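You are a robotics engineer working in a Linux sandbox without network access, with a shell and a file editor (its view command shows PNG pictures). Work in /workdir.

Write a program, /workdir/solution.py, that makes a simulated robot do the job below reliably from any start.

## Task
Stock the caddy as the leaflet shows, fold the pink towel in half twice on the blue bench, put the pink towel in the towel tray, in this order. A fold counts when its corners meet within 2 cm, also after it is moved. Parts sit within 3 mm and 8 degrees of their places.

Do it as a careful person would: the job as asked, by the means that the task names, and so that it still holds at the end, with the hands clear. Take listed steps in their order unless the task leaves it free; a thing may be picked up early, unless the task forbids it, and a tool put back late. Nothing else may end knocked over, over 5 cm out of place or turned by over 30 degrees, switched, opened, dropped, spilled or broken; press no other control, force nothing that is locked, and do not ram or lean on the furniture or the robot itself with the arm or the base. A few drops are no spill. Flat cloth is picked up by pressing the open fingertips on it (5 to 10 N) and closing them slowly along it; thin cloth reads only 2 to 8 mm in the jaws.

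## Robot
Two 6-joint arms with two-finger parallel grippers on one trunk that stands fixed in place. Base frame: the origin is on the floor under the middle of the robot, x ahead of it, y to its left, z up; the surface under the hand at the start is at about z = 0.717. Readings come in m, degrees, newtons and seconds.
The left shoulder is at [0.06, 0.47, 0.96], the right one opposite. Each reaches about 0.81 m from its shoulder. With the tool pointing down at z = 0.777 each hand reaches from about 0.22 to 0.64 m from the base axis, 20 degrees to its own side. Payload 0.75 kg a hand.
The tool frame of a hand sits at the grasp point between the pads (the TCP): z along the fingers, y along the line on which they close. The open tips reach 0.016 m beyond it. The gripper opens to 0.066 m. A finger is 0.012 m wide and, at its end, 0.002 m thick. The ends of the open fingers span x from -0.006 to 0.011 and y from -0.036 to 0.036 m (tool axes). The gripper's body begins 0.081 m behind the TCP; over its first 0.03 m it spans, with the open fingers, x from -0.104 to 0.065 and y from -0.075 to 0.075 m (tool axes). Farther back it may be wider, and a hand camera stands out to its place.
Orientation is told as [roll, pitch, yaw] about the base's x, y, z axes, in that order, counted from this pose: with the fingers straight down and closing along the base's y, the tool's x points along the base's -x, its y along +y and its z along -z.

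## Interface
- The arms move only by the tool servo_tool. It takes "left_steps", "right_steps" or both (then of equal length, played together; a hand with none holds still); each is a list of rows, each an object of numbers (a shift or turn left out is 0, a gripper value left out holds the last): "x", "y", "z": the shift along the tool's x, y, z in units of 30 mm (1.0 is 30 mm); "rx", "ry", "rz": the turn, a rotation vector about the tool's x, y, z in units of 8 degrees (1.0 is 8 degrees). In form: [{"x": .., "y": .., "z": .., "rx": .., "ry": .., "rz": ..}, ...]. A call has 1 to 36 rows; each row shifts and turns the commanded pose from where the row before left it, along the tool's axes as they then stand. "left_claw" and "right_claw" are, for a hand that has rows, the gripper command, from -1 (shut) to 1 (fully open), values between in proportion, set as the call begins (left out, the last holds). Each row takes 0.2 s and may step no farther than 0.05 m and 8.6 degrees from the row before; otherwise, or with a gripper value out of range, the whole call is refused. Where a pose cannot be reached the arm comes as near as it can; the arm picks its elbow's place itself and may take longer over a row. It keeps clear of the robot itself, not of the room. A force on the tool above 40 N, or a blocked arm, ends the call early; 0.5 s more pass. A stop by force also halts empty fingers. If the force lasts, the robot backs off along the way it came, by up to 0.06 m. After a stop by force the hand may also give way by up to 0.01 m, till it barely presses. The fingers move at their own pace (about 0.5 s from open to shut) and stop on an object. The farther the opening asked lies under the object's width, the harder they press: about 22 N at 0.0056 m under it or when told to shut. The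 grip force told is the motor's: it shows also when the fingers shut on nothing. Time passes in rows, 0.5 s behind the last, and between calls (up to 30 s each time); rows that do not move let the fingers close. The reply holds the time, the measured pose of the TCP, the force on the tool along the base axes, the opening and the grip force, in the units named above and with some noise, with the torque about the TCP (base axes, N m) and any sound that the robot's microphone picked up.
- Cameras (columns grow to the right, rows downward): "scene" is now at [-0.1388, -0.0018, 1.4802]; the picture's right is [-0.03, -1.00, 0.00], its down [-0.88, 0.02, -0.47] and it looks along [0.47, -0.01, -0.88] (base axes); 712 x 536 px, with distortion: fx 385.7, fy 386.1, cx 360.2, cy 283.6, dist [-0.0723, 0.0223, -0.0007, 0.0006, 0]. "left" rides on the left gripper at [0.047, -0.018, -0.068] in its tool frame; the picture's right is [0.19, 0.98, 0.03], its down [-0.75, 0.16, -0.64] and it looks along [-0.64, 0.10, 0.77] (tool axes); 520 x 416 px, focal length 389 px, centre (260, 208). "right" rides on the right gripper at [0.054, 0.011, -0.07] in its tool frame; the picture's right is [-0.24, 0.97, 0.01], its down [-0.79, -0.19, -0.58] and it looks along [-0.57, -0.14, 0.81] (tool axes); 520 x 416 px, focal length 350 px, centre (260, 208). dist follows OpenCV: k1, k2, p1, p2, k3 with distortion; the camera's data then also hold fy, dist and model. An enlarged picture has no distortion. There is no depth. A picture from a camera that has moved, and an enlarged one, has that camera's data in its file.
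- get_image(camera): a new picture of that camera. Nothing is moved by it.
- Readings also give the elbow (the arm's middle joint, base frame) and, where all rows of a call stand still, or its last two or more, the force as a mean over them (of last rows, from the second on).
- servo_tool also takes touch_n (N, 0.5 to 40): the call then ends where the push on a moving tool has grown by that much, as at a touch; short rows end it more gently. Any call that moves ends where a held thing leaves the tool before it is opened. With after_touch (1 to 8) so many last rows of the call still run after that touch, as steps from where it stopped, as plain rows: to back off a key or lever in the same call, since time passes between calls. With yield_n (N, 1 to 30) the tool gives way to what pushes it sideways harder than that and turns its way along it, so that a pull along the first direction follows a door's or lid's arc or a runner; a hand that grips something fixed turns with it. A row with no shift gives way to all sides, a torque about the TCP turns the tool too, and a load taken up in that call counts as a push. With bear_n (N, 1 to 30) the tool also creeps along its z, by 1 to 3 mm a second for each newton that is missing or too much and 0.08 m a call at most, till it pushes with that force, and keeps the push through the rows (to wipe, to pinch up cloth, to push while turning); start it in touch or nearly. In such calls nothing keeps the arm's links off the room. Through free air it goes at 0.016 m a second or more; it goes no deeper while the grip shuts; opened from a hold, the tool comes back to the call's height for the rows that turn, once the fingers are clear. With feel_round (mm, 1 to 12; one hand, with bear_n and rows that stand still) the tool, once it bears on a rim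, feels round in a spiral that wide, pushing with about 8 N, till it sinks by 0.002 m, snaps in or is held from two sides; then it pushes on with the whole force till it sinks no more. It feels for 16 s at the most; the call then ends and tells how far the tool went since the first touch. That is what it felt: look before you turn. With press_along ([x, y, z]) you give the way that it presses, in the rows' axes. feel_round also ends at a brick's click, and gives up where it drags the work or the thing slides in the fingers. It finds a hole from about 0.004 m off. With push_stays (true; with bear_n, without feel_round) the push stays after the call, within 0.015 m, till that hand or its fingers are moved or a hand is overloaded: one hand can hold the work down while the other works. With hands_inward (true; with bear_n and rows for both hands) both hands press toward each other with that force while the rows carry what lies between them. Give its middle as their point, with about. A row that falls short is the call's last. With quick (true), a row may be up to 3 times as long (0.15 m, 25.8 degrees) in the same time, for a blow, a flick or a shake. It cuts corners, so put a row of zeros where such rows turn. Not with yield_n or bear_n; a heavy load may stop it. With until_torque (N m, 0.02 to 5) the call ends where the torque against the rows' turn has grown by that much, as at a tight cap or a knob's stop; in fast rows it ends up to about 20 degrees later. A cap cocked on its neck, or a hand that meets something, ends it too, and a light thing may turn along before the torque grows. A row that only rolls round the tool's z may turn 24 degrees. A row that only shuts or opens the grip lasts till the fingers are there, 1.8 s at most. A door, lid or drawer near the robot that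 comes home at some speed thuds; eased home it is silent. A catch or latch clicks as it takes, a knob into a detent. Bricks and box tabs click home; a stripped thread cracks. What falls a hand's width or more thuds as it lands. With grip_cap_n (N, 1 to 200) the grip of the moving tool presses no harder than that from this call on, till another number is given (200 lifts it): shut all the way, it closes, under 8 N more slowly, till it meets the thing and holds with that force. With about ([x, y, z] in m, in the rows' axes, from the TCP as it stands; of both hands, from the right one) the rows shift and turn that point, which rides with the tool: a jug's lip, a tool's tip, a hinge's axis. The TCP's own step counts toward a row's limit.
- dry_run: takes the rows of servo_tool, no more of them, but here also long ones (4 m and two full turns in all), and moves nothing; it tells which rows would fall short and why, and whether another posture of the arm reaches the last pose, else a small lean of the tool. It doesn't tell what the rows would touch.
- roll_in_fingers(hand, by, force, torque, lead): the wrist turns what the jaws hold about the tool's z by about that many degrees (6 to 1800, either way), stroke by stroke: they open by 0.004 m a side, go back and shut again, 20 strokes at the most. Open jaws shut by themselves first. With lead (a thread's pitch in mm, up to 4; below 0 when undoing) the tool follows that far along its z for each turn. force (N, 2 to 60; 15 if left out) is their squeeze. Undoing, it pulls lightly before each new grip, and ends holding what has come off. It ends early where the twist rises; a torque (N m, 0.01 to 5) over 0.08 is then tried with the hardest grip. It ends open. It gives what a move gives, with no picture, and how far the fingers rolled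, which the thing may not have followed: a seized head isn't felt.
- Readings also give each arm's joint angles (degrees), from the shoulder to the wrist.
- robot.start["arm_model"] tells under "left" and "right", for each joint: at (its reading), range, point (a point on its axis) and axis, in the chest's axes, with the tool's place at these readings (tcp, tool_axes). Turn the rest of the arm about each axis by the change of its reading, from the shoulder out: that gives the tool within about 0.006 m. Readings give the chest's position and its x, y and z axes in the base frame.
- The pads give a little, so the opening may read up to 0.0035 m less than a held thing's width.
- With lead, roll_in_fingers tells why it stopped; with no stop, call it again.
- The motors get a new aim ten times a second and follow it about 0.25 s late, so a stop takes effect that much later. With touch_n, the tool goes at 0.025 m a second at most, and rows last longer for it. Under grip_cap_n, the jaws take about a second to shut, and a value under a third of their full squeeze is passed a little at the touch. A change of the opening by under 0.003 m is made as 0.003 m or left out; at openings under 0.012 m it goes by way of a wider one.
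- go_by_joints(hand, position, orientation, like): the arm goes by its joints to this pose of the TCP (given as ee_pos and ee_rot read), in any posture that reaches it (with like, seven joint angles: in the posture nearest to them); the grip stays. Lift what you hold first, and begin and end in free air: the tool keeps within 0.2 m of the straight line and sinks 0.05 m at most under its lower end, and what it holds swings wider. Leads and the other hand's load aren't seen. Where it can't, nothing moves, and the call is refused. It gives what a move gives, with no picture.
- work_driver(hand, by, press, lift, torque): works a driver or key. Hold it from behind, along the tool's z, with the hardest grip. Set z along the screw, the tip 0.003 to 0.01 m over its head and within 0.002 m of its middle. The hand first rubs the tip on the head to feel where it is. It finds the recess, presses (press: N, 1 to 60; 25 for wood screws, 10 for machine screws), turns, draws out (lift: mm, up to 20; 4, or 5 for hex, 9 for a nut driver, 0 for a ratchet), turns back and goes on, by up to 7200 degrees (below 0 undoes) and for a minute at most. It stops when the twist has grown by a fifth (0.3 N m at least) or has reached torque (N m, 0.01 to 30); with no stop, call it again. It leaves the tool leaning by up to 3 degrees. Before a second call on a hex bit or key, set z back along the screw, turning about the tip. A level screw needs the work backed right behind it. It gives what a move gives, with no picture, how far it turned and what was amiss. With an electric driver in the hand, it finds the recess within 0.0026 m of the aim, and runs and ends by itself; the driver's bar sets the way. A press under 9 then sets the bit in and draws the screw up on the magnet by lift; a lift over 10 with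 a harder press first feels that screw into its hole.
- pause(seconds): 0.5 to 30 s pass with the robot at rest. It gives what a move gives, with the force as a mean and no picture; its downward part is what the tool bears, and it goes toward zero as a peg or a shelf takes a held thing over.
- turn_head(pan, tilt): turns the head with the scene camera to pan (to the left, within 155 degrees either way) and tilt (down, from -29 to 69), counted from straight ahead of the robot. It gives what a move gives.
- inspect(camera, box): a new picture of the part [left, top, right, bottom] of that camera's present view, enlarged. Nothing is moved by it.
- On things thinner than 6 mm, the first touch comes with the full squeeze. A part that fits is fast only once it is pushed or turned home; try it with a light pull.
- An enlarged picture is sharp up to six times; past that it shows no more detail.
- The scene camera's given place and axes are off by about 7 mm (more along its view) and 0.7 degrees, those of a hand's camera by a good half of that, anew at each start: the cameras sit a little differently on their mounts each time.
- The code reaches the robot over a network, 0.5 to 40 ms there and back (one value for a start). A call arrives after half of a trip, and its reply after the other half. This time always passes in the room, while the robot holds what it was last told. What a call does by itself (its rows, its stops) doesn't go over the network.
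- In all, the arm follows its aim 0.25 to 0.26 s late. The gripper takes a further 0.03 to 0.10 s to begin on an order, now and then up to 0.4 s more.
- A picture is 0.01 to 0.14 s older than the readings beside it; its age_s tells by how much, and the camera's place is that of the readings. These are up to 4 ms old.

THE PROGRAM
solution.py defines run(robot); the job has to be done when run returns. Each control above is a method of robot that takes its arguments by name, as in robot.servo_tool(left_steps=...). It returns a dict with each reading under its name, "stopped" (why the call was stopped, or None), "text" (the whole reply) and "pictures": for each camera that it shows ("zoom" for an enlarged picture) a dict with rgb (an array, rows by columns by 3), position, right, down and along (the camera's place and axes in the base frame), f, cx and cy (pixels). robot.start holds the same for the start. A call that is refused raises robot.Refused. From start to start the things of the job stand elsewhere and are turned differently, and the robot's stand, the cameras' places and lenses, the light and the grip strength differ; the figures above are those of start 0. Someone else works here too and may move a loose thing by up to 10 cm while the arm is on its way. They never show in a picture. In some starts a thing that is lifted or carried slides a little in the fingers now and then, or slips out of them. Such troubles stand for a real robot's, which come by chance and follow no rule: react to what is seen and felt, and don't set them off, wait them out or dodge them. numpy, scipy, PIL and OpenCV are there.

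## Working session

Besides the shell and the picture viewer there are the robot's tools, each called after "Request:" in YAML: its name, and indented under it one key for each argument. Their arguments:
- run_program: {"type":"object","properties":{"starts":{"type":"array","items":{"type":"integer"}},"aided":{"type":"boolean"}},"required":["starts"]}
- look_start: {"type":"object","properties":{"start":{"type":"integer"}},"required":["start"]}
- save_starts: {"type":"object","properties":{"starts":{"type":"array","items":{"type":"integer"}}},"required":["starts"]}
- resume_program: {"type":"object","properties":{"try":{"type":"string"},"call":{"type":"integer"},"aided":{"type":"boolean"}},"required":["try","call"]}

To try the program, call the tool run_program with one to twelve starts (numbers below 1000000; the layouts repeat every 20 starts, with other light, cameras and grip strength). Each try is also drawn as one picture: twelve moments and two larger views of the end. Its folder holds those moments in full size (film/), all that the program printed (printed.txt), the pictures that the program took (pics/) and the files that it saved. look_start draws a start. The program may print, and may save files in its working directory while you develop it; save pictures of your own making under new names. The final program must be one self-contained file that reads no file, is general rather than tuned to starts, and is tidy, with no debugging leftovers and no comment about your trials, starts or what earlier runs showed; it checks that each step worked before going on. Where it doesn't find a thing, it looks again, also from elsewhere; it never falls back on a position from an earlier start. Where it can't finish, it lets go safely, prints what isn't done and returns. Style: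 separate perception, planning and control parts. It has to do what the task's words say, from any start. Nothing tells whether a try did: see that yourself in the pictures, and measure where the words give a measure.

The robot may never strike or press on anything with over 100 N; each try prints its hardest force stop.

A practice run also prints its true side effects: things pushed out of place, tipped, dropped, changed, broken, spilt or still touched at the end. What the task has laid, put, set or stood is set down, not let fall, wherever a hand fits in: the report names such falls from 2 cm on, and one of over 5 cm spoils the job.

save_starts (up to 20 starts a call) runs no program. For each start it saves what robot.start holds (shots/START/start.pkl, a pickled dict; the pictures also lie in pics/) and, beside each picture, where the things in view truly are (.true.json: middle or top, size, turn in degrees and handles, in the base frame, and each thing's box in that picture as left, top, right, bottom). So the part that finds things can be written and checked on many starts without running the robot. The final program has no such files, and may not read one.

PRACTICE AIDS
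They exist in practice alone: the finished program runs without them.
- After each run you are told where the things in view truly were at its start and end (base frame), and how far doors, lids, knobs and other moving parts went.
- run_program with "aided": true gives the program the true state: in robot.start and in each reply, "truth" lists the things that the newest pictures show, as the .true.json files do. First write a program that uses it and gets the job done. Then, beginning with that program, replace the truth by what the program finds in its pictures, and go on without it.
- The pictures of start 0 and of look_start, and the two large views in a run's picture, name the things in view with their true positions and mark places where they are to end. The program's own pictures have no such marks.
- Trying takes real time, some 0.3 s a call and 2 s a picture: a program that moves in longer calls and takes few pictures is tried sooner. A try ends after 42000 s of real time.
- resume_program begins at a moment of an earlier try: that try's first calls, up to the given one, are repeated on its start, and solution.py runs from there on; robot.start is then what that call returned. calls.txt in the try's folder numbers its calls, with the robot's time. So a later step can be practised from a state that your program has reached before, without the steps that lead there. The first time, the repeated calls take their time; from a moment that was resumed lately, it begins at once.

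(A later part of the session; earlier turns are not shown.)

```bash
cd /workdir && cat cache.py exc.py ex6.py ex4.py devhook.py pics.py tl.py lib.py
```

```text
CACHE={(0.3377, 0.3385, 1.0276): {'n': 0, 'left': [0.010653485534988478, 0.00484111388973382, -0.0018623339282080405, -0.029435969081482792, 0.006692918124632526, -0.006577626215066645, -0.003464025110803024, -0.0008674850726441164, 0.006056780973180003, 0.0015294700927016935, -0.0037190026948825646, -0.004926377091564069], 'right': [0.02926035272136163, 0.008109015848412771, 0.0021256996767986818, -0.08493242817669258, -0.01817390564682255, -0.05549977415700299, -0.0007615397898703581, 0.0019289771433712553, -0.003005029690309204, 0.006458090362616572, 0.0007192463067490338, -0.0014004994336359188], 'lb': [1.3425423346601428, 1.2503052503052503, 1.141759297378894], 'rb': [1.0778156518936157, 1.062759518623352, 1.103055477142334], 'bench': 0.716545683898216, 'off': [-0.0004999999999996951, -2.420980083073232e-14, 0.0]}, (0.3644, 0.2043, 0.9697): {'n': 2, 'left': [0.005385587948984079, 0.0009572576500353852, -0.0036403095444660183, -0.026463344629135924, -0.00719731907829118, -0.028239009088472208, 0.0007086389593928417, -0.0006330618883591985, -0.0033492339433261534, -0.0017309252983216182, -0.002867021373931844, -0.005374299984875828], 'right': [-0.042256845515144595, -0.006282807050877531, 0.007992613518209703, 0.11501715246803054, -0.023832011410044113, 0.01178299614670501, 0.0005357157208456669, -0.000723019812269275, 0.0006461035356774054, 0.004457764334774435, -0.0017116449047061561, 0.003103485981753554], 'lb': [0.8389261744966443, 0.775390440132513, 0.7451191115887515], 'rb': [1.0334597826004028, 0.9382224082946777, 1.0166455507278442], 'bench': 0.71283899570254, 'off': [0.006000000000000394, 0.002499999999979059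, 0.0]}, (0.3142, 0.163, 1.056): {'n': 13, 'left': [0.023363645871729306, 0.006294249119327938, -0.0016615175868609946, -0.0635454774041921, -0.02647987645110719, 0.012774725590693784, -0.0010759703919705603, -0.0013844335171753212, 0.00768533316710811, 0.003225386494762621, -0.00962519664189131, -0.00038986906448789456], 'right': [0.004302645770671959, 0.0062411875606488984, -0.0013312190719570547, -0.019828829668555616, -0.013403538690600215, -0.026959740758559635, 0.0006581538304285534, 0.002383150888604113, 0.013633088693047243, -0.0044012606020385195, 0.004026144932214604, -6.092555540769749e-05], 'lb': [1.324174459985103, 1.279437747083801, 1.3542079938149154], 'rb': [1.0758917331695557, 1.054351568222046, 1.132033348083496], 'bench': 0.723100436400927, 'off': [0.0030000000000003357, -0.0002500000000208863, 0.0]}, (0.339, 0.2449, 1.0513): {'n': 14, 'left': [-0.013344320271282226, -0.0002850982038050118, -0.0021995637376444944, 0.0412827822255959, 0.02357747451401196, -0.015200433690871533, -0.0014304640775447636, 0.001064089063669632, 0.009097007511096336, -0.0018755622488388073, -0.0037212083314248656, 0.00439710086476091], 'right': [0.012336819303420878, -0.0003905171770821654, 0.006453070741320462, -0.04702092569809906, 0.00654207482753005, -0.021326695086023598, 0.0013852929549935072, 0.0005046753236095417, 0.005831974839447062, -0.0004819931143920141, -0.0069974857159159016, -0.0007035847058431105], 'lb': [0.7631403224267862, 0.7399846438733572, 0.7316758135303962], 'rb': [0.7694472670555115, 0.7883496284484863, 0.8487439155578613], 'bench': 0.7204544265538122, 'off': [-0.0017499999999996685, -0.00225000000002383, 0.0]}, (0.4093, 0.3625, 1.0497): {'n': 16, 'left': [0.02313447153766362, 0.0042550061739623024, -0.004872655935378818, -0.07402481987748696, -0.01824443894681807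, 0.0342693552212145, 0.004586575254222677, -0.0004797110150794202, -0.008407541646669212, 0.006363916684709141, 0.002327650177621372, -0.00043426338912957773], 'right': [-0.02118475833107066, 0.00023106313988413465, -0.0021189958151761478, 0.054032727991456114, -0.01693719383038693, 0.0339662875182711, 0.004740637086297807, 0.0031692988198408867, -0.0004898724535607183, -0.0031232333729777906, -0.006729580170611096, 0.002074889298855797], 'lb': [1.0141987829614605, 1.019301656427405, 0.9222540909783709], 'rb': [0.6644750833511353, 0.5696097612380981, 0.5320696830749512], 'bench': 0.721767403658607, 'off': [0.009000000000000313, 0.0008749999999765126, 0.0]}, (0.3211, 0.2679, 1.0729): {'n': 19, 'left': [0.007882533575979725, 0.0016188078220895207, 0.0069769696201637844, -0.002872256162778318, -0.02772199478819364, 0.038920785164357756, -0.0014784438766874079, 0.0005338650255153384, 0.004454588857292707, 4.545262055369945e-05, -0.003550625669044933, 0.005442876418978177], 'right': [-0.02147372300808849, 0.005328709704753295, -0.004402620635681489, 0.029046897324501646, 0.041141401566875326, 0.03311320566390932, 0.001847104574709505, 0.0016788689937841563, -0.004577347653946924, -0.003714828198260412, 1.1388305780537732e-06, 0.0025636561274419], 'lb': [0.86803200868032, 0.8769000214086919, 0.9358830146231721], 'rb': [0.907941460609436, 0.9461289644241333, 0.9807540774345398], 'bench': 0.7250898839824131, 'off': [0.0015000000000003344, -0.004125000000024144, 0.0]}}
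def cached(robot):
    rig=Rig(robot);p=np.array(robot.start['left_ee_pos']);c=CACHE[min(CACHE,key=lambda k:np.linalg.norm(p-k))]
    rig.left.body.errors=np.array(c['left']);rig.right.body.errors=np.array(c['right']);rig.left.balance=np.array(c['lb']);rig.right.balance=np.array(c['rb'])
    KEEP.update(left=rig.left.body.errors,right=rig.right.body.errors,left_balance=rig.left.balance,right_balance=rig.right.balance,bench=c['bench'],off=np.array(c['off']))
    return rig,c['n'],c['bench'],np.array(c['off'])
def snap(robot,centre,half=.22):
    p=robot.start['pictures']['scene'];R=np.array([p['right'],p['down'],p['along']])
    c=(np.array(centre)+DIAGONALS*half-p['position'])@R.T;px=c[:,:2]/c[:,2:]*p['f']+[p['cx'],p['cy']]
    h,w=p['rgb'].shape[:2];lo=np.maximum(px.min(0),0);hi=np.minimum(px.max(0),[w,h])
    robot.inspect(camera='scene',box=[int(x) for x in (*lo,*hi)])
def tc():
    t=true('pink towel')
    return np.array(t[0]['own_corners'])+KEEP['off'] if t else np.zeros((4,3))
def tip_pose(p,yaw,lean=0):
    R=hand_rotation(yaw,lean);return pose(p-R@TIP,R)
def both(rig,stops,speed=.08,rest=1,opening=None,push=0,learn=True):
    paths={a:trace_path([a.where(),*s],speed) for a,s in stops.items()}
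    n=max(map(len,paths.values()))
    ok=rig.play({a:a.commands_for([p[min(len(p)-1,int((k+1)*len(p)/n-1e-9))] for k in range(n)]+p[-1:]*rest,push) for a,p in paths.items()},{a:(opening[a] if isinstance(opening,dict) else opening) for a in stops})
    if ok and learn and not push:
        for a in stops: a.learn(paths[a][-1])
    return ok
def err(T): return [(((apply(a.where(),TIP)-apply(t,TIP))*1e3).round().astype(int).tolist(),a.read('force')[2],a.opening()) for a,t in T.items()]
def pinch(rig,T,W,force=7,steps=4):
    up=lambda h:{a:[shifted(t,UP*h)] for a,t in T.items()}
    both(rig,up(.05),.12,opening=W);both(rig,up(.02),.06);both(rig,up(.007),.03)
    both(rig,up(0),.03,2,push=force);note('bear',err(T))
    for w in np.linspace(1,0,steps+1)[1:]: rig.play({a:[a.command]*2 for a in T},{a:W[a]*w for a in T})
    note('pinched',err(T))
    both(rig,up(.015),.03,2);note('lifted',err(T))
def mm(x): return np.round(np.asarray(x)*1e3).astype(int).tolist()
def fold1(robot,rig,bench,film=False):
    L,R=rig.left,rig.right;A=((L,3,0,1),(R,2,1,-1))
    c=tc();c[:,2]=bench+.004;m=c.mean(0);X=unit(c[2]+c[3]-c[0]-c[1]);Y=np.cross(UP,X);yaw0=bearing(X)
    P={a:c[nr]+X*.017-.014*s*Y for a,f,nr,s in A};T={a:tip_pose(P[a],yaw0-s*np.pi/2) for a,f,nr,s in A}
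    gap=lambda:mm(tc()[[3,2]]-tc()[[0,1]])
    both(rig,{a:[shifted(T[a],UP*.12)] for a in T},.17)
    pinch(rig,T,{L:.05,R:.05})
    both(rig,{a:[shifted(T[a],.05*X+UP*.1),shifted(T[a],.02*X+UP*.21)] for a in T},.08,3)
    d=tc();d[:,2]=bench+.004
    Q={a:d[f]+(P[a]-c[nr])@Y*Y-.039*X for a,f,nr,s in A}
    def at(back,h): return {a:[shifted(T[a],Q[a]-P[a]-back*X+UP*h)] for a in T}
    for w in ((.115,.125),(.055,.07),(0,.014)): both(rig,at(*w),.06,1)
    both(rig,at(0,.014),.07,4,opening=.04)
    both(rig,at(0,.09),.07,3,opening=.066);L.look();R.look();note('fold1',gap(),true('pink towel')[0]['lies_open'])
    L.move(parking_pose(L.body))
    return X,Y,m
def gap4():
    c=tc();return mm(c[[0,1,2]]-c[3]),mm(max(np.linalg.norm(a-b) for a in c for b in c))
def run(robot):
    rig,n,bench,off=cached(robot);L,R=rig.left,rig.right
    X,Y,m=fold1(robot,rig,bench);yaw0=bearing(X);m=m-.1*X-.05*Y
    width,inset,along={0:(.05,.017,.075),14:(.06,.022,.075),16:(.06,.022,.055)}[n]
    c=tc();p=c[[1,2]].mean(0)-along*X+inset*Y;p[2]=bench+.009;T=tip_pose(p,yaw0)
    R.move(shifted(T,UP*.09));pinch(rig,{R:T},{R:width});R.look();snap(robot,m,.17)
    both(rig,{R:[shifted(T,.05*Y+UP*.1),shifted(T,.04*Y+UP*.19)]},.08,3);snap(robot,m,.17);note('up',mm(tc()-c))
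    d=tc();q=d[[0,3]].mean(0)-along*X-(inset+width/2-.003)*Y;q[2]=p[2]
    def at(back,h): return {R:[tip_pose(q-back*Y+UP*h,yaw0)]}
    for w in ((.11,.125),(.055,.07),(0,.016)): both(rig,at(*w),.06,1);note(w,gap4())
    R.look();snap(robot,m,.17)
    both(rig,at(0,.016),.07,4,opening=.05)
    both(rig,at(0,.12),.07,3,opening=.066);R.look();snap(robot,m,.17);note('fold2',gap4(),true('pink towel')[0]['lies_open'],true('pink towel')[0]['top_z']-bench)
    v=[look_at(R,q-.03*Y,.3,y,-25,0,bench+.1) for y in (0,70)]
    ch=Chart(v,bench+.012);pt=ch.patch(pinkness);cl=Cloth(*ch.box(pt),ch.grid[pt]);note(mm(cl.half*2))
    X,Y=cl.frame[:3,0],cl.frame[:3,1]
    s={0:-1,14:-1,16:1}[n]
    p=cl.middle+s*Y*(cl.half[1]-.025);p[2]=bench+.014;T=tip_pose(p,bearing(X))
    R.move(shifted(T,UP*.09));pinch(rig,{R:T},{R:.066});R.look();note(gap4())
    both(rig,{R:[shifted(T,-s*.04*Y+UP*.07),shifted(T,-s*.06*Y+UP*.16)]},.06,3);snap(robot,m,.17);note('up',gap4())
    tr=true('towel tray')[-1];t=np.array(tr.get('centre',tr.get('top')))+off;t[2]=bench+.018;ty=wrap(np.radians(tr['yaw']),np.pi/2);Y=heading(ty+np.pi/2)
    for a,h in ((-.06,.16),(-.06,.11),(-.01,.06),(.025,.016)): both(rig,{R:[tip_pose(t+s*a*Y+UP*h,ty)]},.07,1);note(a,h,gap4())
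    snap(robot,t,.15);R.grip(.066,4);R.move(shifted(R.where(),UP*.1),speed=.06)
    look_at(R,t,.25,0,-25,0,bench+.1);snap(robot,t,.15);note('end',gap4())
TOWEL_LOOKS = ((0, 0, 0.40, 10, -15, 0), (-0.1, -0.15, 0.28, -30, -20, 0), (-0.15, -0.05, 0.28, 70, -10, 0),
               (0.15, -0.15, 0.26, 30, 20, 0), (0.1, 0.1, 0.42, 45, 20, -15), (-0.15, 0.15, 0.30, 70, 20, 0),
               (0, 0, 0.36, 100, 5, 15), (-0.05, -0.1, 0.33, 35, -30, -10))
def run(robot):
    rig=Rig(robot)
    rig.right.move(parking_pose(rig.right.body))
    S=Stocking(rig.left);S.measure()
    bench=S.caddy.board_height-BOARD_THICKNESS
    L,R=rig.left,rig.right
    lv=[look_at(L,np.array([.47,.03,bench]),.42,-35,0,0,bench+.14)]
    ch=Chart(lv,bench+.003);p=ch.patch(pinkness);m=ch.grid[p].mean(0)
    for d,*a in (((0,0,0),.42,-75,10,0),((-.1,.1,0),.3,-10,-20,0),((.15,.15,0),.3,-30,15,0),((-.1,-.1,0),.35,-60,15,0)):
        lv.append(look_at(L,m+d,*a,bench+.14))
    ch=Chart(lv,bench+.003);p=ch.patch(pinkness);cloth=Cloth(*ch.box(p),ch.grid[p])
    note('left',cloth.corners*1e3,len(ch.unseen_border(p)));note('true',np.array(true('pink towel')[0]['own_corners'])*1e3)
    L.move(parking_pose(L.body))
    rv=[]
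    for x,y,*a in TOWEL_LOOKS:
        rv.append(look_at(R,apply(cloth.frame,[x,y,0]),*a,bench+.12))
        if len(rv)==1: R.balance=R.balance*towel_balance(rv[0])
    KEEP['left']=L.body.errors.copy();KEEP['right_balance']=R.balance
    sw,n,miss=calibrate_on_towel(R.body,rv,lv,cloth)
    note(n,miss,np.degrees(R.body.errors[:6]),R.body.errors[6:]*1e3,np.degrees(L.body.errors[0]))
    KEEP['left2']=L.body.errors;KEEP['right']=R.body.errors;KEEP['bench']=bench;KEEP['swing']=sw
    for vs in (lv,rv):
        ch=Chart(vs,bench+.003);p=ch.patch(pinkness);cloth=Cloth(*ch.box(p),ch.grid[p])
        note('err',(cloth.corners-np.array(true('pink towel')[0]['own_corners']))*1e3)
    R.move(parking_pose(R.body))

# ---- development hooks (not part of the final program)
import pickle, time, traceback
np.set_printoptions(precision=4, suppress=True, linewidth=220, formatter={"float": lambda x: "%.3f" % x if abs(x) < 1 and _FINE[0] else "%.1f" % x})
_FINE = [False]
_OUT = []
_SPY = []
def note(*a):
    s = _SPY[0] if _SPY else None
    _OUT.append((f"[{len(s.calls)} {s.t:.0f}s] " if s else "") + " ".join("%.4g" % x if isinstance(x, (float, np.floating)) else str(x) for x in a).replace("\n", " "))
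class Spy:
    def __init__(self, robot):
        self.r = robot; self.start = robot.start; self.Refused = robot.Refused; self.calls = []; self.t = 0; self.truth = robot.start.get("truth")
    def __getattr__(self, name):
        def call(**k):
            r = getattr(self.r, name)(**k)
            self.calls.append((name, k, r)); self.t = r.get("t", self.t); self.truth = r.get("truth") or self.truth
            if r.get("stopped") or "out of reach" in r["text"] or "sound" in r["text"]:
                note("!!", r.get("stopped"), {a: r[a] for a in r if "reach" in a or "sound" in a})
            return r
        return call
def true(name):
    return [t for t in (_SPY[0].truth or []) if t["name"] == name] if _SPY else []
_run = run
def run(robot):
    spy = Spy(robot); _SPY[:] = [spy]; del _OUT[:]; t0 = time.time(); c0 = time.process_time()
    try:
        _run(spy)
    except Exception:
        note(traceback.format_exc().replace("\n", " // ")); print(traceback.format_exc()[-200:])
    note("wall", time.time() - t0, "cpu", time.process_time() - c0)
    open("out.txt", "w").write("\n".join(_OUT) + "\n")
    pickle.dump(dict(start=robot.start, calls=spy.calls, keep=KEEP), open("log.pkl", "wb"))
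KEEP = {}
import sys,pickle,numpy as np
from mont import mont
run,starts,cols,w=sys.argv[1],sys.argv[2].split(','),int(sys.argv[3]),int(sys.argv[4]);sel=eval(sys.argv[5]) if len(sys.argv)>5 else None
ims=[];lab=[]
for s in starts:
    L=pickle.load(open(f'runs/{run}_start{s}/log.pkl','rb'))
    P=[(i+1,k['camera'],list(r['pictures'].values())[0]['rgb']) for i,(n,k,r) in enumerate(L['calls']) if n in('get_image','inspect')]
    for j in (sel or range(len(P))):
        if j>=len(P): ims.append(np.zeros((10,10,3),np.uint8));lab.append('');continue
        i,c,im=P[j];im=np.array(im,np.uint8)[:,:,::-1];ims.append((im if c=='scene' else im[::-1,::-1]).copy());lab.append(f'{s}:{j} c{i} {c[0]}')
mont(ims,cols,'tmp/m.png',w,lab)
import sys,pickle,numpy as np
np.set_printoptions(linewidth=220)
L=pickle.load(open(f'runs/{sys.argv[1]}_start{sys.argv[2]}/log.pkl','rb'));a,b=int(sys.argv[3]),int(sys.argv[4])
c0=None
for i,(n,k,r) in enumerate(L['calls']):
    t=[t for t in r.get('truth',[]) if t['name']=='pink towel']
    if not t or n!='servo_tool' or not a<=i+1<=b: continue
    c=np.array(t[0]['own_corners']);c0=c if c0 is None else c0
    s='left' if 'left_steps' in k else 'right'
    print(i+1,r['t'],s[0],'B' if 'bear_n' in k else ' ',r[s+'_finger_gap'],r[s+'_grip_force'],np.round(np.array(r[s+'_ee_pos'])*1e3).astype(int),r[s+'_force'][2],np.round((c-c0)*1e3).astype(int).ravel(),t[0]['top_z'])
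import glob
def note(*a): print(*a)
def true(n): return []
KEEP={}
for _f in sorted(glob.glob('/workdir/src/*.py')): exec(compile(open(_f).read(),_f,'exec'))
from dev import start,truth,rmat,mont,pickle,json
class FakeRobot:
    def __init__(s,st): s.start=st
def bgr(v): return np.clip(v.rgb,0,255).astype(np.uint8)[:,:,::-1].copy()
def load(d,balance=True):
    """rig, list of views (with .call, .truth, .side) of a logged run"""
    L=pickle.load(open(d+'/log.pkl','rb'));rig=Rig(FakeRobot(L['start']));K=L['keep'];V=[]
    for a in(rig.left,rig.right):
        if a.side in K: a.body.errors=K[a.side]
        if balance and a.side+'_balance' in K: a.balance=K[a.side+'_balance']
    for i,(name,k,r) in enumerate(L['calls']):
        if 'left_ee_pos' in r: rig.state=r
        if name in('get_image','inspect') and k['camera']!='scene':
            v=getattr(rig,k['camera']).view_of(list(r['pictures'].values())[0]);v.call=i+1;v.truth=r.get('truth');v.side=k['camera'];V.append(v)
    return rig,V,(Caddy(*K['caddy']) if 'caddy' in K else None),L
def truth_map(caddy,tr):
    """transform from true base frame to the arm's calibrated frame, by the caddy"""
    t=[t for t in tr if t['name']=='hygiene caddy'][0]
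    yaw=bearing(caddy.frame[:3,0]);ty=yaw+wrap(np.radians(t['turn'] if 'turn' in t else t['yaw'])-yaw,np.pi/2)
    F=pose([t['centre'][0],t['centre'][1],t['centre'][2]+t['size'][2]/2],turn(UP*ty))
    return caddy.frame@inverse(F)
def replay(L,side='left'):
    """(call number, call, reply, commanded joints, read joints) for each servo call"""
    rig=Rig(FakeRobot(L['start']));arm=getattr(rig,side);C=arm.reading();out=[]
    for i,(name,k,r) in enumerate(L['calls']):
        if name!='servo_tool' or side+'_steps' not in k: continue
        for w in k[side+'_steps']: C=C@twist(np.r_[np.array([w[a] for a in 'xyz'])*.03,np.radians([w['r'+a]*8 for a in 'xyz'])])
        rig.state=r;q=arm.joints();out.append((i+1,k,r,arm.body.chain.solve(C,q),q))
        if r['stopped'] or 'out of reach' in r['text']: C=arm.reading()
    return out
def show_fit(part,v,others=(),size=400,span=.001,margin=.25):
    px=v.project(part.hull());c=(px.max(0)+px.min(0))/2;w=(px.max(0)-px.min(0)).max()*(1+margin);k=size/w
    A=np.array([[k,0,size/2-k*c[0]],[0,k,size/2-k*c[1]]]);im=cv2.warpAffine(bgr(v),A,(size,size),flags=cv2.INTER_CUBIC)
    f=lambda p:tuple(np.round(A@[*p,1]).astype(int).tolist())
    for p in v.project(apply(part.frame,expected_edges(part,v)[0])): cv2.circle(im,f(p),1,(255,255,0),-1)
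    for p in trace_part(part,v,others,span)[1]: cv2.circle(im,f(p),1,(255,0,255),-1)
    return im
```

```bash
cd /workdir && cat src/22_calib.py src/30_plan.py
```

```text
# ======================================================================
# Perception: the caddy, and the arms' calibration
# ======================================================================

@dataclass
class Caddy:
    frame: np.ndarray
    scale: float

    @property
    def top(self):
        return self.frame[2, 3]

    @property
    def board_height(self):
        return self.top - CADDY_SIZE[2] * self.scale

    def point(self, local):
        return apply(self.frame, np.asarray(local) * self.scale)

    def seat(self, hole):
        """The frame of a part that stands in this hole."""
        return pose(self.point([hole[1], hole[2], -HOLE_DEPTH]), self.frame[:3, :3])

    def part_in(self, hole):
        return Part(KINDS[hole[0]], self.scale, self.seat(hole), seated=True)


def ring_strength(hsv, colour):
    return hue_match(hsv, HUES[colour][0], 1.2 * HUES[colour][1]) * hsv[..., 1] * hsv[..., 2]


def ring_candidates(view, grid, cell, scale):
    """For each ring of the caddy, the likeliest places on a level grid, as complex numbers."""
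    hsv = to_hsv(sample(view.rgb, view.project(grid)))
    steps = np.arange(-22, 23) * cell
    distance = np.hypot(*np.meshgrid(steps, steps))
    found = []
    for colour, _, _, radius in RINGS:
        band = np.exp(-((distance - radius * scale) / 0.003) ** 2)
        hole = 1.0 * (distance < 0.7 * radius * scale)
        around = np.exp(-((distance - radius * scale - 0.007) / 0.002) ** 2)
        template = band / band.sum() - 0.7 * hole / hole.sum() - 0.4 * around / around.sum()
        score = cv2.filter2D(ring_strength(hsv, colour), -1, template)
        found.append([complex(*grid[p][:2]) for p in peaks(score, 9, 0.008, 5)])
    return found


def match_rings(candidates, scale):
    """The largest set of candidates that lie to each other as the caddy's rings do."""
    model = (RING_CENTRES[:, 0] + 1j * RING_CENTRES[:, 1]) * scale
    best, best_score = {}, 0.0
    for i, j in combinations(range(len(RINGS)), 2):
        for a, b in product(candidates[i], candidates[j]):
            factor = (a - b) / (model[i] - model[j])
            if not 0.75 < abs(factor) < 1.3:
                continue
            matched, score = {}, 0.0
            for n, places in enumerate(candidates):
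                misses = [abs(a + factor * (model[n] - model[i]) - p) for p in places]
                if misses and min(misses) < 0.012:
                    matched[n] = places[int(np.argmin(misses))]
                    score += 1 - min(misses) / 0.024
            if score > best_score:
                best, best_score = matched, score
    return best


def trace_rings(view, camera, scale, span):
    """Points on the rings (caddy frame), the pixels they show at, and the normals there.

    The camera is given in the caddy's frame; span is the search width in millimetres."""
    outward, steps = circle(40), np.arange(-span - 3, span + 3.01, 0.2)
    aisle = np.array([[[-0.006, y, 0.0] for y in np.linspace(-0.05, 0.05, 20)]]) * scale
    slate = unit(np.median(sample(view.rgb, view.project(aisle, camera))[0], 0) + 1)
    traced, r = [], np.arange(len(outward))
    for colour, x, y, radius in RINGS:
        points = ([x, y, 0.0] + radius * outward) * scale
        pixels, normals = view.across(points, np.cross(UP, outward), camera)
        per_mm = np.abs(((view.project(points + 1e-3 * outward, camera) - pixels) * normals).sum(1))
        per_mm = np.hypot(per_mm, BLUR_ALLOWANCE)
        lines = pixels[:, None] + (normals * per_mm[:, None])[:, None] * steps[:, None]
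        rgb = sample(view.rgb, lines)
        strength = ring_strength(to_hsv(rgb), colour)
        strong = strength.max(1) >= 0.5 * strength.max()
        paint = np.median(rgb[r, strength.argmax(1)][strong], 0)
        contrast = paint - (paint @ slate) * slate
        share = rgb @ (contrast / (contrast @ contrast + 1e-6))
        ridge = ndimage.gaussian_filter1d(share, 5, axis=1)
        at = ridge[:, 15:-15].argmax(1) + 15
        good = ((ridge[r, at] > 0.45) & (strength[r, at] > 0.06)
                & (np.abs(share[r, at - 14]) < 0.4) & (np.abs(share[r, at + 14]) < 0.4)
                & (rgb.max(2).min(1) > 0))
        offset = (steps[0] + 0.2 * summit(ridge, at)) * per_mm
        traced.append((points[good], (pixels + normals * offset[:, None])[good], normals[good]))
    return [np.concatenate(part) for part in zip(*traced)]


def find_caddy(view, height, scale=1.0):
    """The caddy as this one view places it, or None."""
    ahead = view.on_level(view.centre * [1.0, 0.7], height)
    matched = match_rings(ring_candidates(view, plane_grid(pose(ahead), 0.36, 0.36, 0.002),
                                          0.002, scale), scale)
    if len(matched) < 4:
        return None
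    model = RING_CENTRES[list(matched)] * scale
    places = np.array(list(matched.values()))
    flat = model[:, 0] + 1j * model[:, 1]
    rotation = turn(UP * np.angle(np.vdot(flat - flat.mean(), places - places.mean())))
    seen = np.stack([places.real, places.imag, np.full(len(places), height)], -1)
    camera = inverse(pose(seen.mean(0) - rotation @ model.mean(0), rotation)) @ view.camera
    pixels = view.project(seen)
    camera = camera @ twist(least_squares(
        lambda z: np.r_[(view.project(model, camera @ twist(z)) - pixels).ravel() / 2,
                        z[:3] / 0.03, z[3:] / 0.08], np.zeros(6), loss="soft_l1").x)
    for span in (6, 3, 2):
        points, pixels, normals = trace_rings(view, camera, scale, span)
        if len(points) < 70:
            return None
        fit = least_squares(
            lambda z: ((view.project(points, camera @ twist(z)) - pixels) * normals).sum(1),
            np.zeros(6), loss="cauchy", f_scale=0.5)
        camera = camera @ twist(fit.x)
    if np.sum(np.abs(fit.fun) < 0.4) < 110:
        return None
    return Caddy(view.camera @ inverse(camera), scale)


def board_balance(view, caddy):
    """The gains for red, green and blue that make the board before the caddy grey."""
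    pixels = view.project(caddy.point(plane_grid(pose([-0.15, 0, -CADDY_SIZE[2]]), 0.08, 0.09, 0.005)))
    bare = sample(view.clear * (view.hsv[..., 1] < 0.3), pixels) > 0.99
    return BOARD_GREY / np.median(sample(view.rgb, pixels)[bare], 0) if bare.sum() > 50 else 1.0


def levelled(caddy):
    return Caddy(pose(caddy.frame[:3, 3], turn(UP * bearing(caddy.frame[:3, 0]))), caddy.scale)


def trace_fingers(views):
    """Points on the open fingers' outline (tool frame), their pixels and the normals there.

    The fingers are what stays dark in all of these views."""
    view = views[0]
    light = np.sort([v.rgb.max(2) for v in views], 0)[-2:].mean(0)
    points, tangents = [], []
    for side, (a, b) in product((-1, 1), FINGER_OUTLINE):
        a, b = ((np.array(p) + [0, view.opening / 2, 0]) * [1, side, 1] for p in (a, b))
        points.append(a + np.linspace(0.12, 0.88, 14)[:, None] * (b - a))
        tangents.append(np.tile(side * unit(b - a), (14, 1)))
    points, tangents = np.concatenate(points), np.concatenate(tangents)
    change = np.zeros(6)
    for span in (45, 24, 12, 6, 3):
        pixels, normals = view.across(points, tangents, view.body.told_mount @ twist(change))
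        steps = np.arange(-span, span + 0.01, 0.25)
        values = sample(light, pixels[:, None] + normals[:, None] * steps[:, None])
        if span > 6:
            values = np.minimum(values, 0.7 * np.percentile(light, 70))
        rise = ndimage.gaussian_filter1d(values, 4, axis=1, order=1)
        rise[ndimage.minimum_filter1d(values, 25, axis=1) == 0] = 0
        good = rise.max(1) > 1.0
        pixels = pixels + normals * (steps[0] + 0.25 * summit(rise, rise.argmax(1)))[:, None]
        edges = points[good], pixels[good], normals[good]
        change = least_squares(
            lambda z: np.r_[finger_misfit(view, edges, view.body.told_mount @ twist(z)),
                            z / MOUNT_SPREAD * span / 6],
            change, loss="cauchy", f_scale=span / 6, x_scale=MOUNT_SPREAD).x
    return edges


def finger_misfit(view, edges, mount):
    points, pixels, normals = edges
    return ((view.project(points, mount) - pixels) * normals).sum(1)


def calibrate(body, views, sightings, landmarks, spread, further=lambda z: []):
    """Fits an arm's joint offsets and camera mount, together with the landmarks it saw.

    sightings: (view, landmark numbers, pixels, their uncertainty). landmarks(z) gives the
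    landmarks' places for unknowns z, which are expected within spread of zero and should keep
    further(z) small. Returns z and a miss that few exceed, in units of the uncertainty."""
    edges = trace_fingers(views)
    prior = np.r_[JOINT_SPREAD, MOUNT_SPREAD, spread]

    def misses(z):
        mount, places = body.mount(z[:12]), landmarks(z[12:])
        return np.concatenate([
            (view.project(places[which], body.tool(view.joints, z[:12]) @ mount) - pixels).ravel()
            / noise for view, which, pixels, noise in sightings])

    z = np.r_[body.errors, np.zeros(len(spread))]
    for loss in ("soft_l1", "cauchy"):
        z = least_squares(
            lambda z: np.r_[misses(z), finger_misfit(views[0], edges, body.mount(z[:12])) / 0.4,
                            further(z[12:]), z / prior], z, loss=loss, f_scale=3.0, x_scale=prior).x
    body.errors = z[:12]
    for view in views:
        view.place()
    return z[12:], float(np.percentile(np.abs(misses(z)), 85))


def calibrate_on_caddy(body, views, found, guess, parts=()):
    """Calibrates an arm on the caddy and on the parts that stand beside it on the board.

    found pairs views with the pixels of the rings' centres in them."""
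    guess = levelled(guess)
    sightings = [(view, np.arange(len(RINGS)), pixels, 0.6) for view, pixels in found]
    for (number, part), view in product(enumerate(parts), views):
        seen = fit_part(part, [view], standing_freedom(part.kind), without(parts, part))
        if seen.share > 0.6 and seen.agreeing > 40:
            sightings.append((view, [len(RINGS) + number], view.project(seen.part.heart), 0.4))

    def caddy_for(z):
        return Caddy(guess.frame @ pose(z[:3], turn(UP * z[3])), guess.scale * (1 + z[4]))

    def landmarks(z):
        caddy = caddy_for(z)
        hearts = [Part(part.kind, caddy.scale, pose([*(part.foot[:2] + by), caddy.board_height])).heart
                  for part, by in zip(parts, z[5:].reshape(-1, 2))]
        return np.vstack([caddy.point(RING_CENTRES), *hearts])

    z, miss = calibrate(body, views, sightings, landmarks,
                        [0.1, 0.1, 0.05, 0.3, 0.08] + [0.05, 0.05] * len(parts))
    return caddy_for(z), miss


# ======================================================================
# Planning: where to look from
# ======================================================================

def viewpoint(body, target, distance, yaw, lean, roll=0.0):
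    """The hand pose (angles in degrees) whose camera sees the target between the fingertips."""
    rotation = hand_rotation(*np.radians([yaw, lean])) @ turn([np.radians(roll), 0.0, 0.0])
    eye = body.mount()[:3, 3]
    return pose(target - rotation @ (eye + distance * unit(TIP - eye)), rotation)


def within_reach(body, T):
    """The pose, or the nearest to it on the way to an easy one that the arm does reach."""
    shoulder = body.chain.shoulder
    outward = bearing(T[:3, 3] - shoulder)
    easy = pose([*(shoulder + 0.35 * heading(outward))[:2], min(T[2, 3], shoulder[2] + 0.05)],
                hand_rotation(outward))
    for share in np.linspace(0, 1, 21):
        if body.reaches(between(T, easy, share), 0.03):
            return between(T, easy, share)
    return easy


def drawn_back(T):
    """A pose from which the camera has in view what lies under the fingers at this one."""
    return shifted(T, -0.035 * heading(yaw_of(T)))


def parking_pose(body):
    """High beside the own shoulder, clear of the work and of the other arm."""
    shoulder = body.chain.shoulder
    return pose(shoulder + [0.25, 0.06 * np.sign(shoulder[1]), 0.06], hand_rotation(0.0))


# ======================================================================
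# Planning: how to take a part and how to set it in
# ======================================================================

# The gap between a finger and the part before the grip and after it.
TAKING_PLAY, RELEASE_PLAY = 0.006, 0.003
AMPLE_ROOM = 0.012


@dataclass
class Grasp:
    """The hand's yaw where it takes a part and where it sets it in, and its lean at both."""
    take_yaw: float
    set_yaw: float
    lean: float
    merit: float


def hand_points(body, opening):
    """Points on the fingers' edges and round the camera, in the tool frame."""
    points = []
    for side in (-1, 1):
        sections = finger_corners(opening, side).reshape(-1, 2, 2, 3)
        across = np.linspace(sections[:, 0], sections[:, 1], 5, axis=1)
        points += [np.linspace(a, b, n) for a, b, n in zip(across, across[1:], (14, 5, 4))]
    box = np.array(list(product((-0.023, 0, 0.023), (-0.023, 0, 0.023), (-0.025, 0.004))))
    return np.concatenate([p.reshape(-1, 3) for p in points] + [apply(body.mount(), box)])


def hand_on(part, yaw, lean):
    """The hand's pose with its fingertips on a part's sides."""
    rotation = hand_rotation(yaw, lean)
    point = apply(part.frame, UP * part.kind.grip_height * part.scale / 1000)
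    return pose(point - rotation @ TIP, rotation)


def opening_for(part, hand, play):
    return min(part.width(hand) + 2 * play, FULL_OPENING)


def best_yaw(body, part, lean, quarter, play, others):
    """The merit and yaw of the reachable grip that leaves most room to the other parts.

    A box is gripped across one of its two axes, which quarter names."""
    natural = bearing(part.foot - body.chain.shoulder)
    yaws = natural + np.radians(np.arange(-110, 111, 10))
    if any(part.kind.core):
        yaws = bearing(part.frame[:3, quarter]) + np.pi * np.arange(-2, 3)
        yaws = yaws[np.abs(yaws - natural) < np.radians(125)]
    hands = [hand_on(part, yaw, lean) for yaw in yaws]
    points = hand_points(body, opening_for(part, hands[0], play))
    points = np.array([apply(hand, points) for hand in hands])
    room = np.full(len(yaws), AMPLE_ROOM)
    for other in others:
        if flat_distance(other.foot, part.foot) < 0.16:
            room = np.minimum(room, other.distance_to(points).min(1))
    merits = room - 0.002 * np.abs(yaws - natural)
    for n in np.argsort(-merits):
        if body.reaches(hands[n]):
            return merits[n], yaws[n]
    return -1.0, natural


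def plan_grasp(body, part, seat, others):
    grasps = []
    for lean, quarter in product(np.radians([0, 8, 16, 26]), range(1 + any(part.kind.core))):
        take, take_yaw = best_yaw(body, part, lean, quarter, TAKING_PLAY, others)
        put, set_yaw = best_yaw(body, part.at(seat), lean, quarter, RELEASE_PLAY, others)
        merit = 0.8 * min(take, put) + 0.2 * max(take, put) - 0.008 * lean
        grasps.append(Grasp(take_yaw, set_yaw, lean, merit))
    return max(grasps, key=lambda grasp: grasp.merit)


def plan_step(body, caddy, holes, loose, seated):
    """Of one step of the leaflet, the part and hole to do first: (merit, part, hole)."""
    choices = [(-np.inf if holes else AMPLE_ROOM, None, None)]
    for hole, part in product(holes, loose):
        if part.kind.colour == hole[0]:
            rest, seat = without(loose, part), caddy.seat(hole)
            now = plan_grasp(body, part, seat, rest + seated).merit
            later = plan_step(body, caddy, without(holes, hole), rest, seated + [part.at(seat)])[0]
            choices.append((min(now, max(later, -1.0)) + 0.01 * now, part, hole))
    return max(choices, key=lambda choice: choice[0])
```

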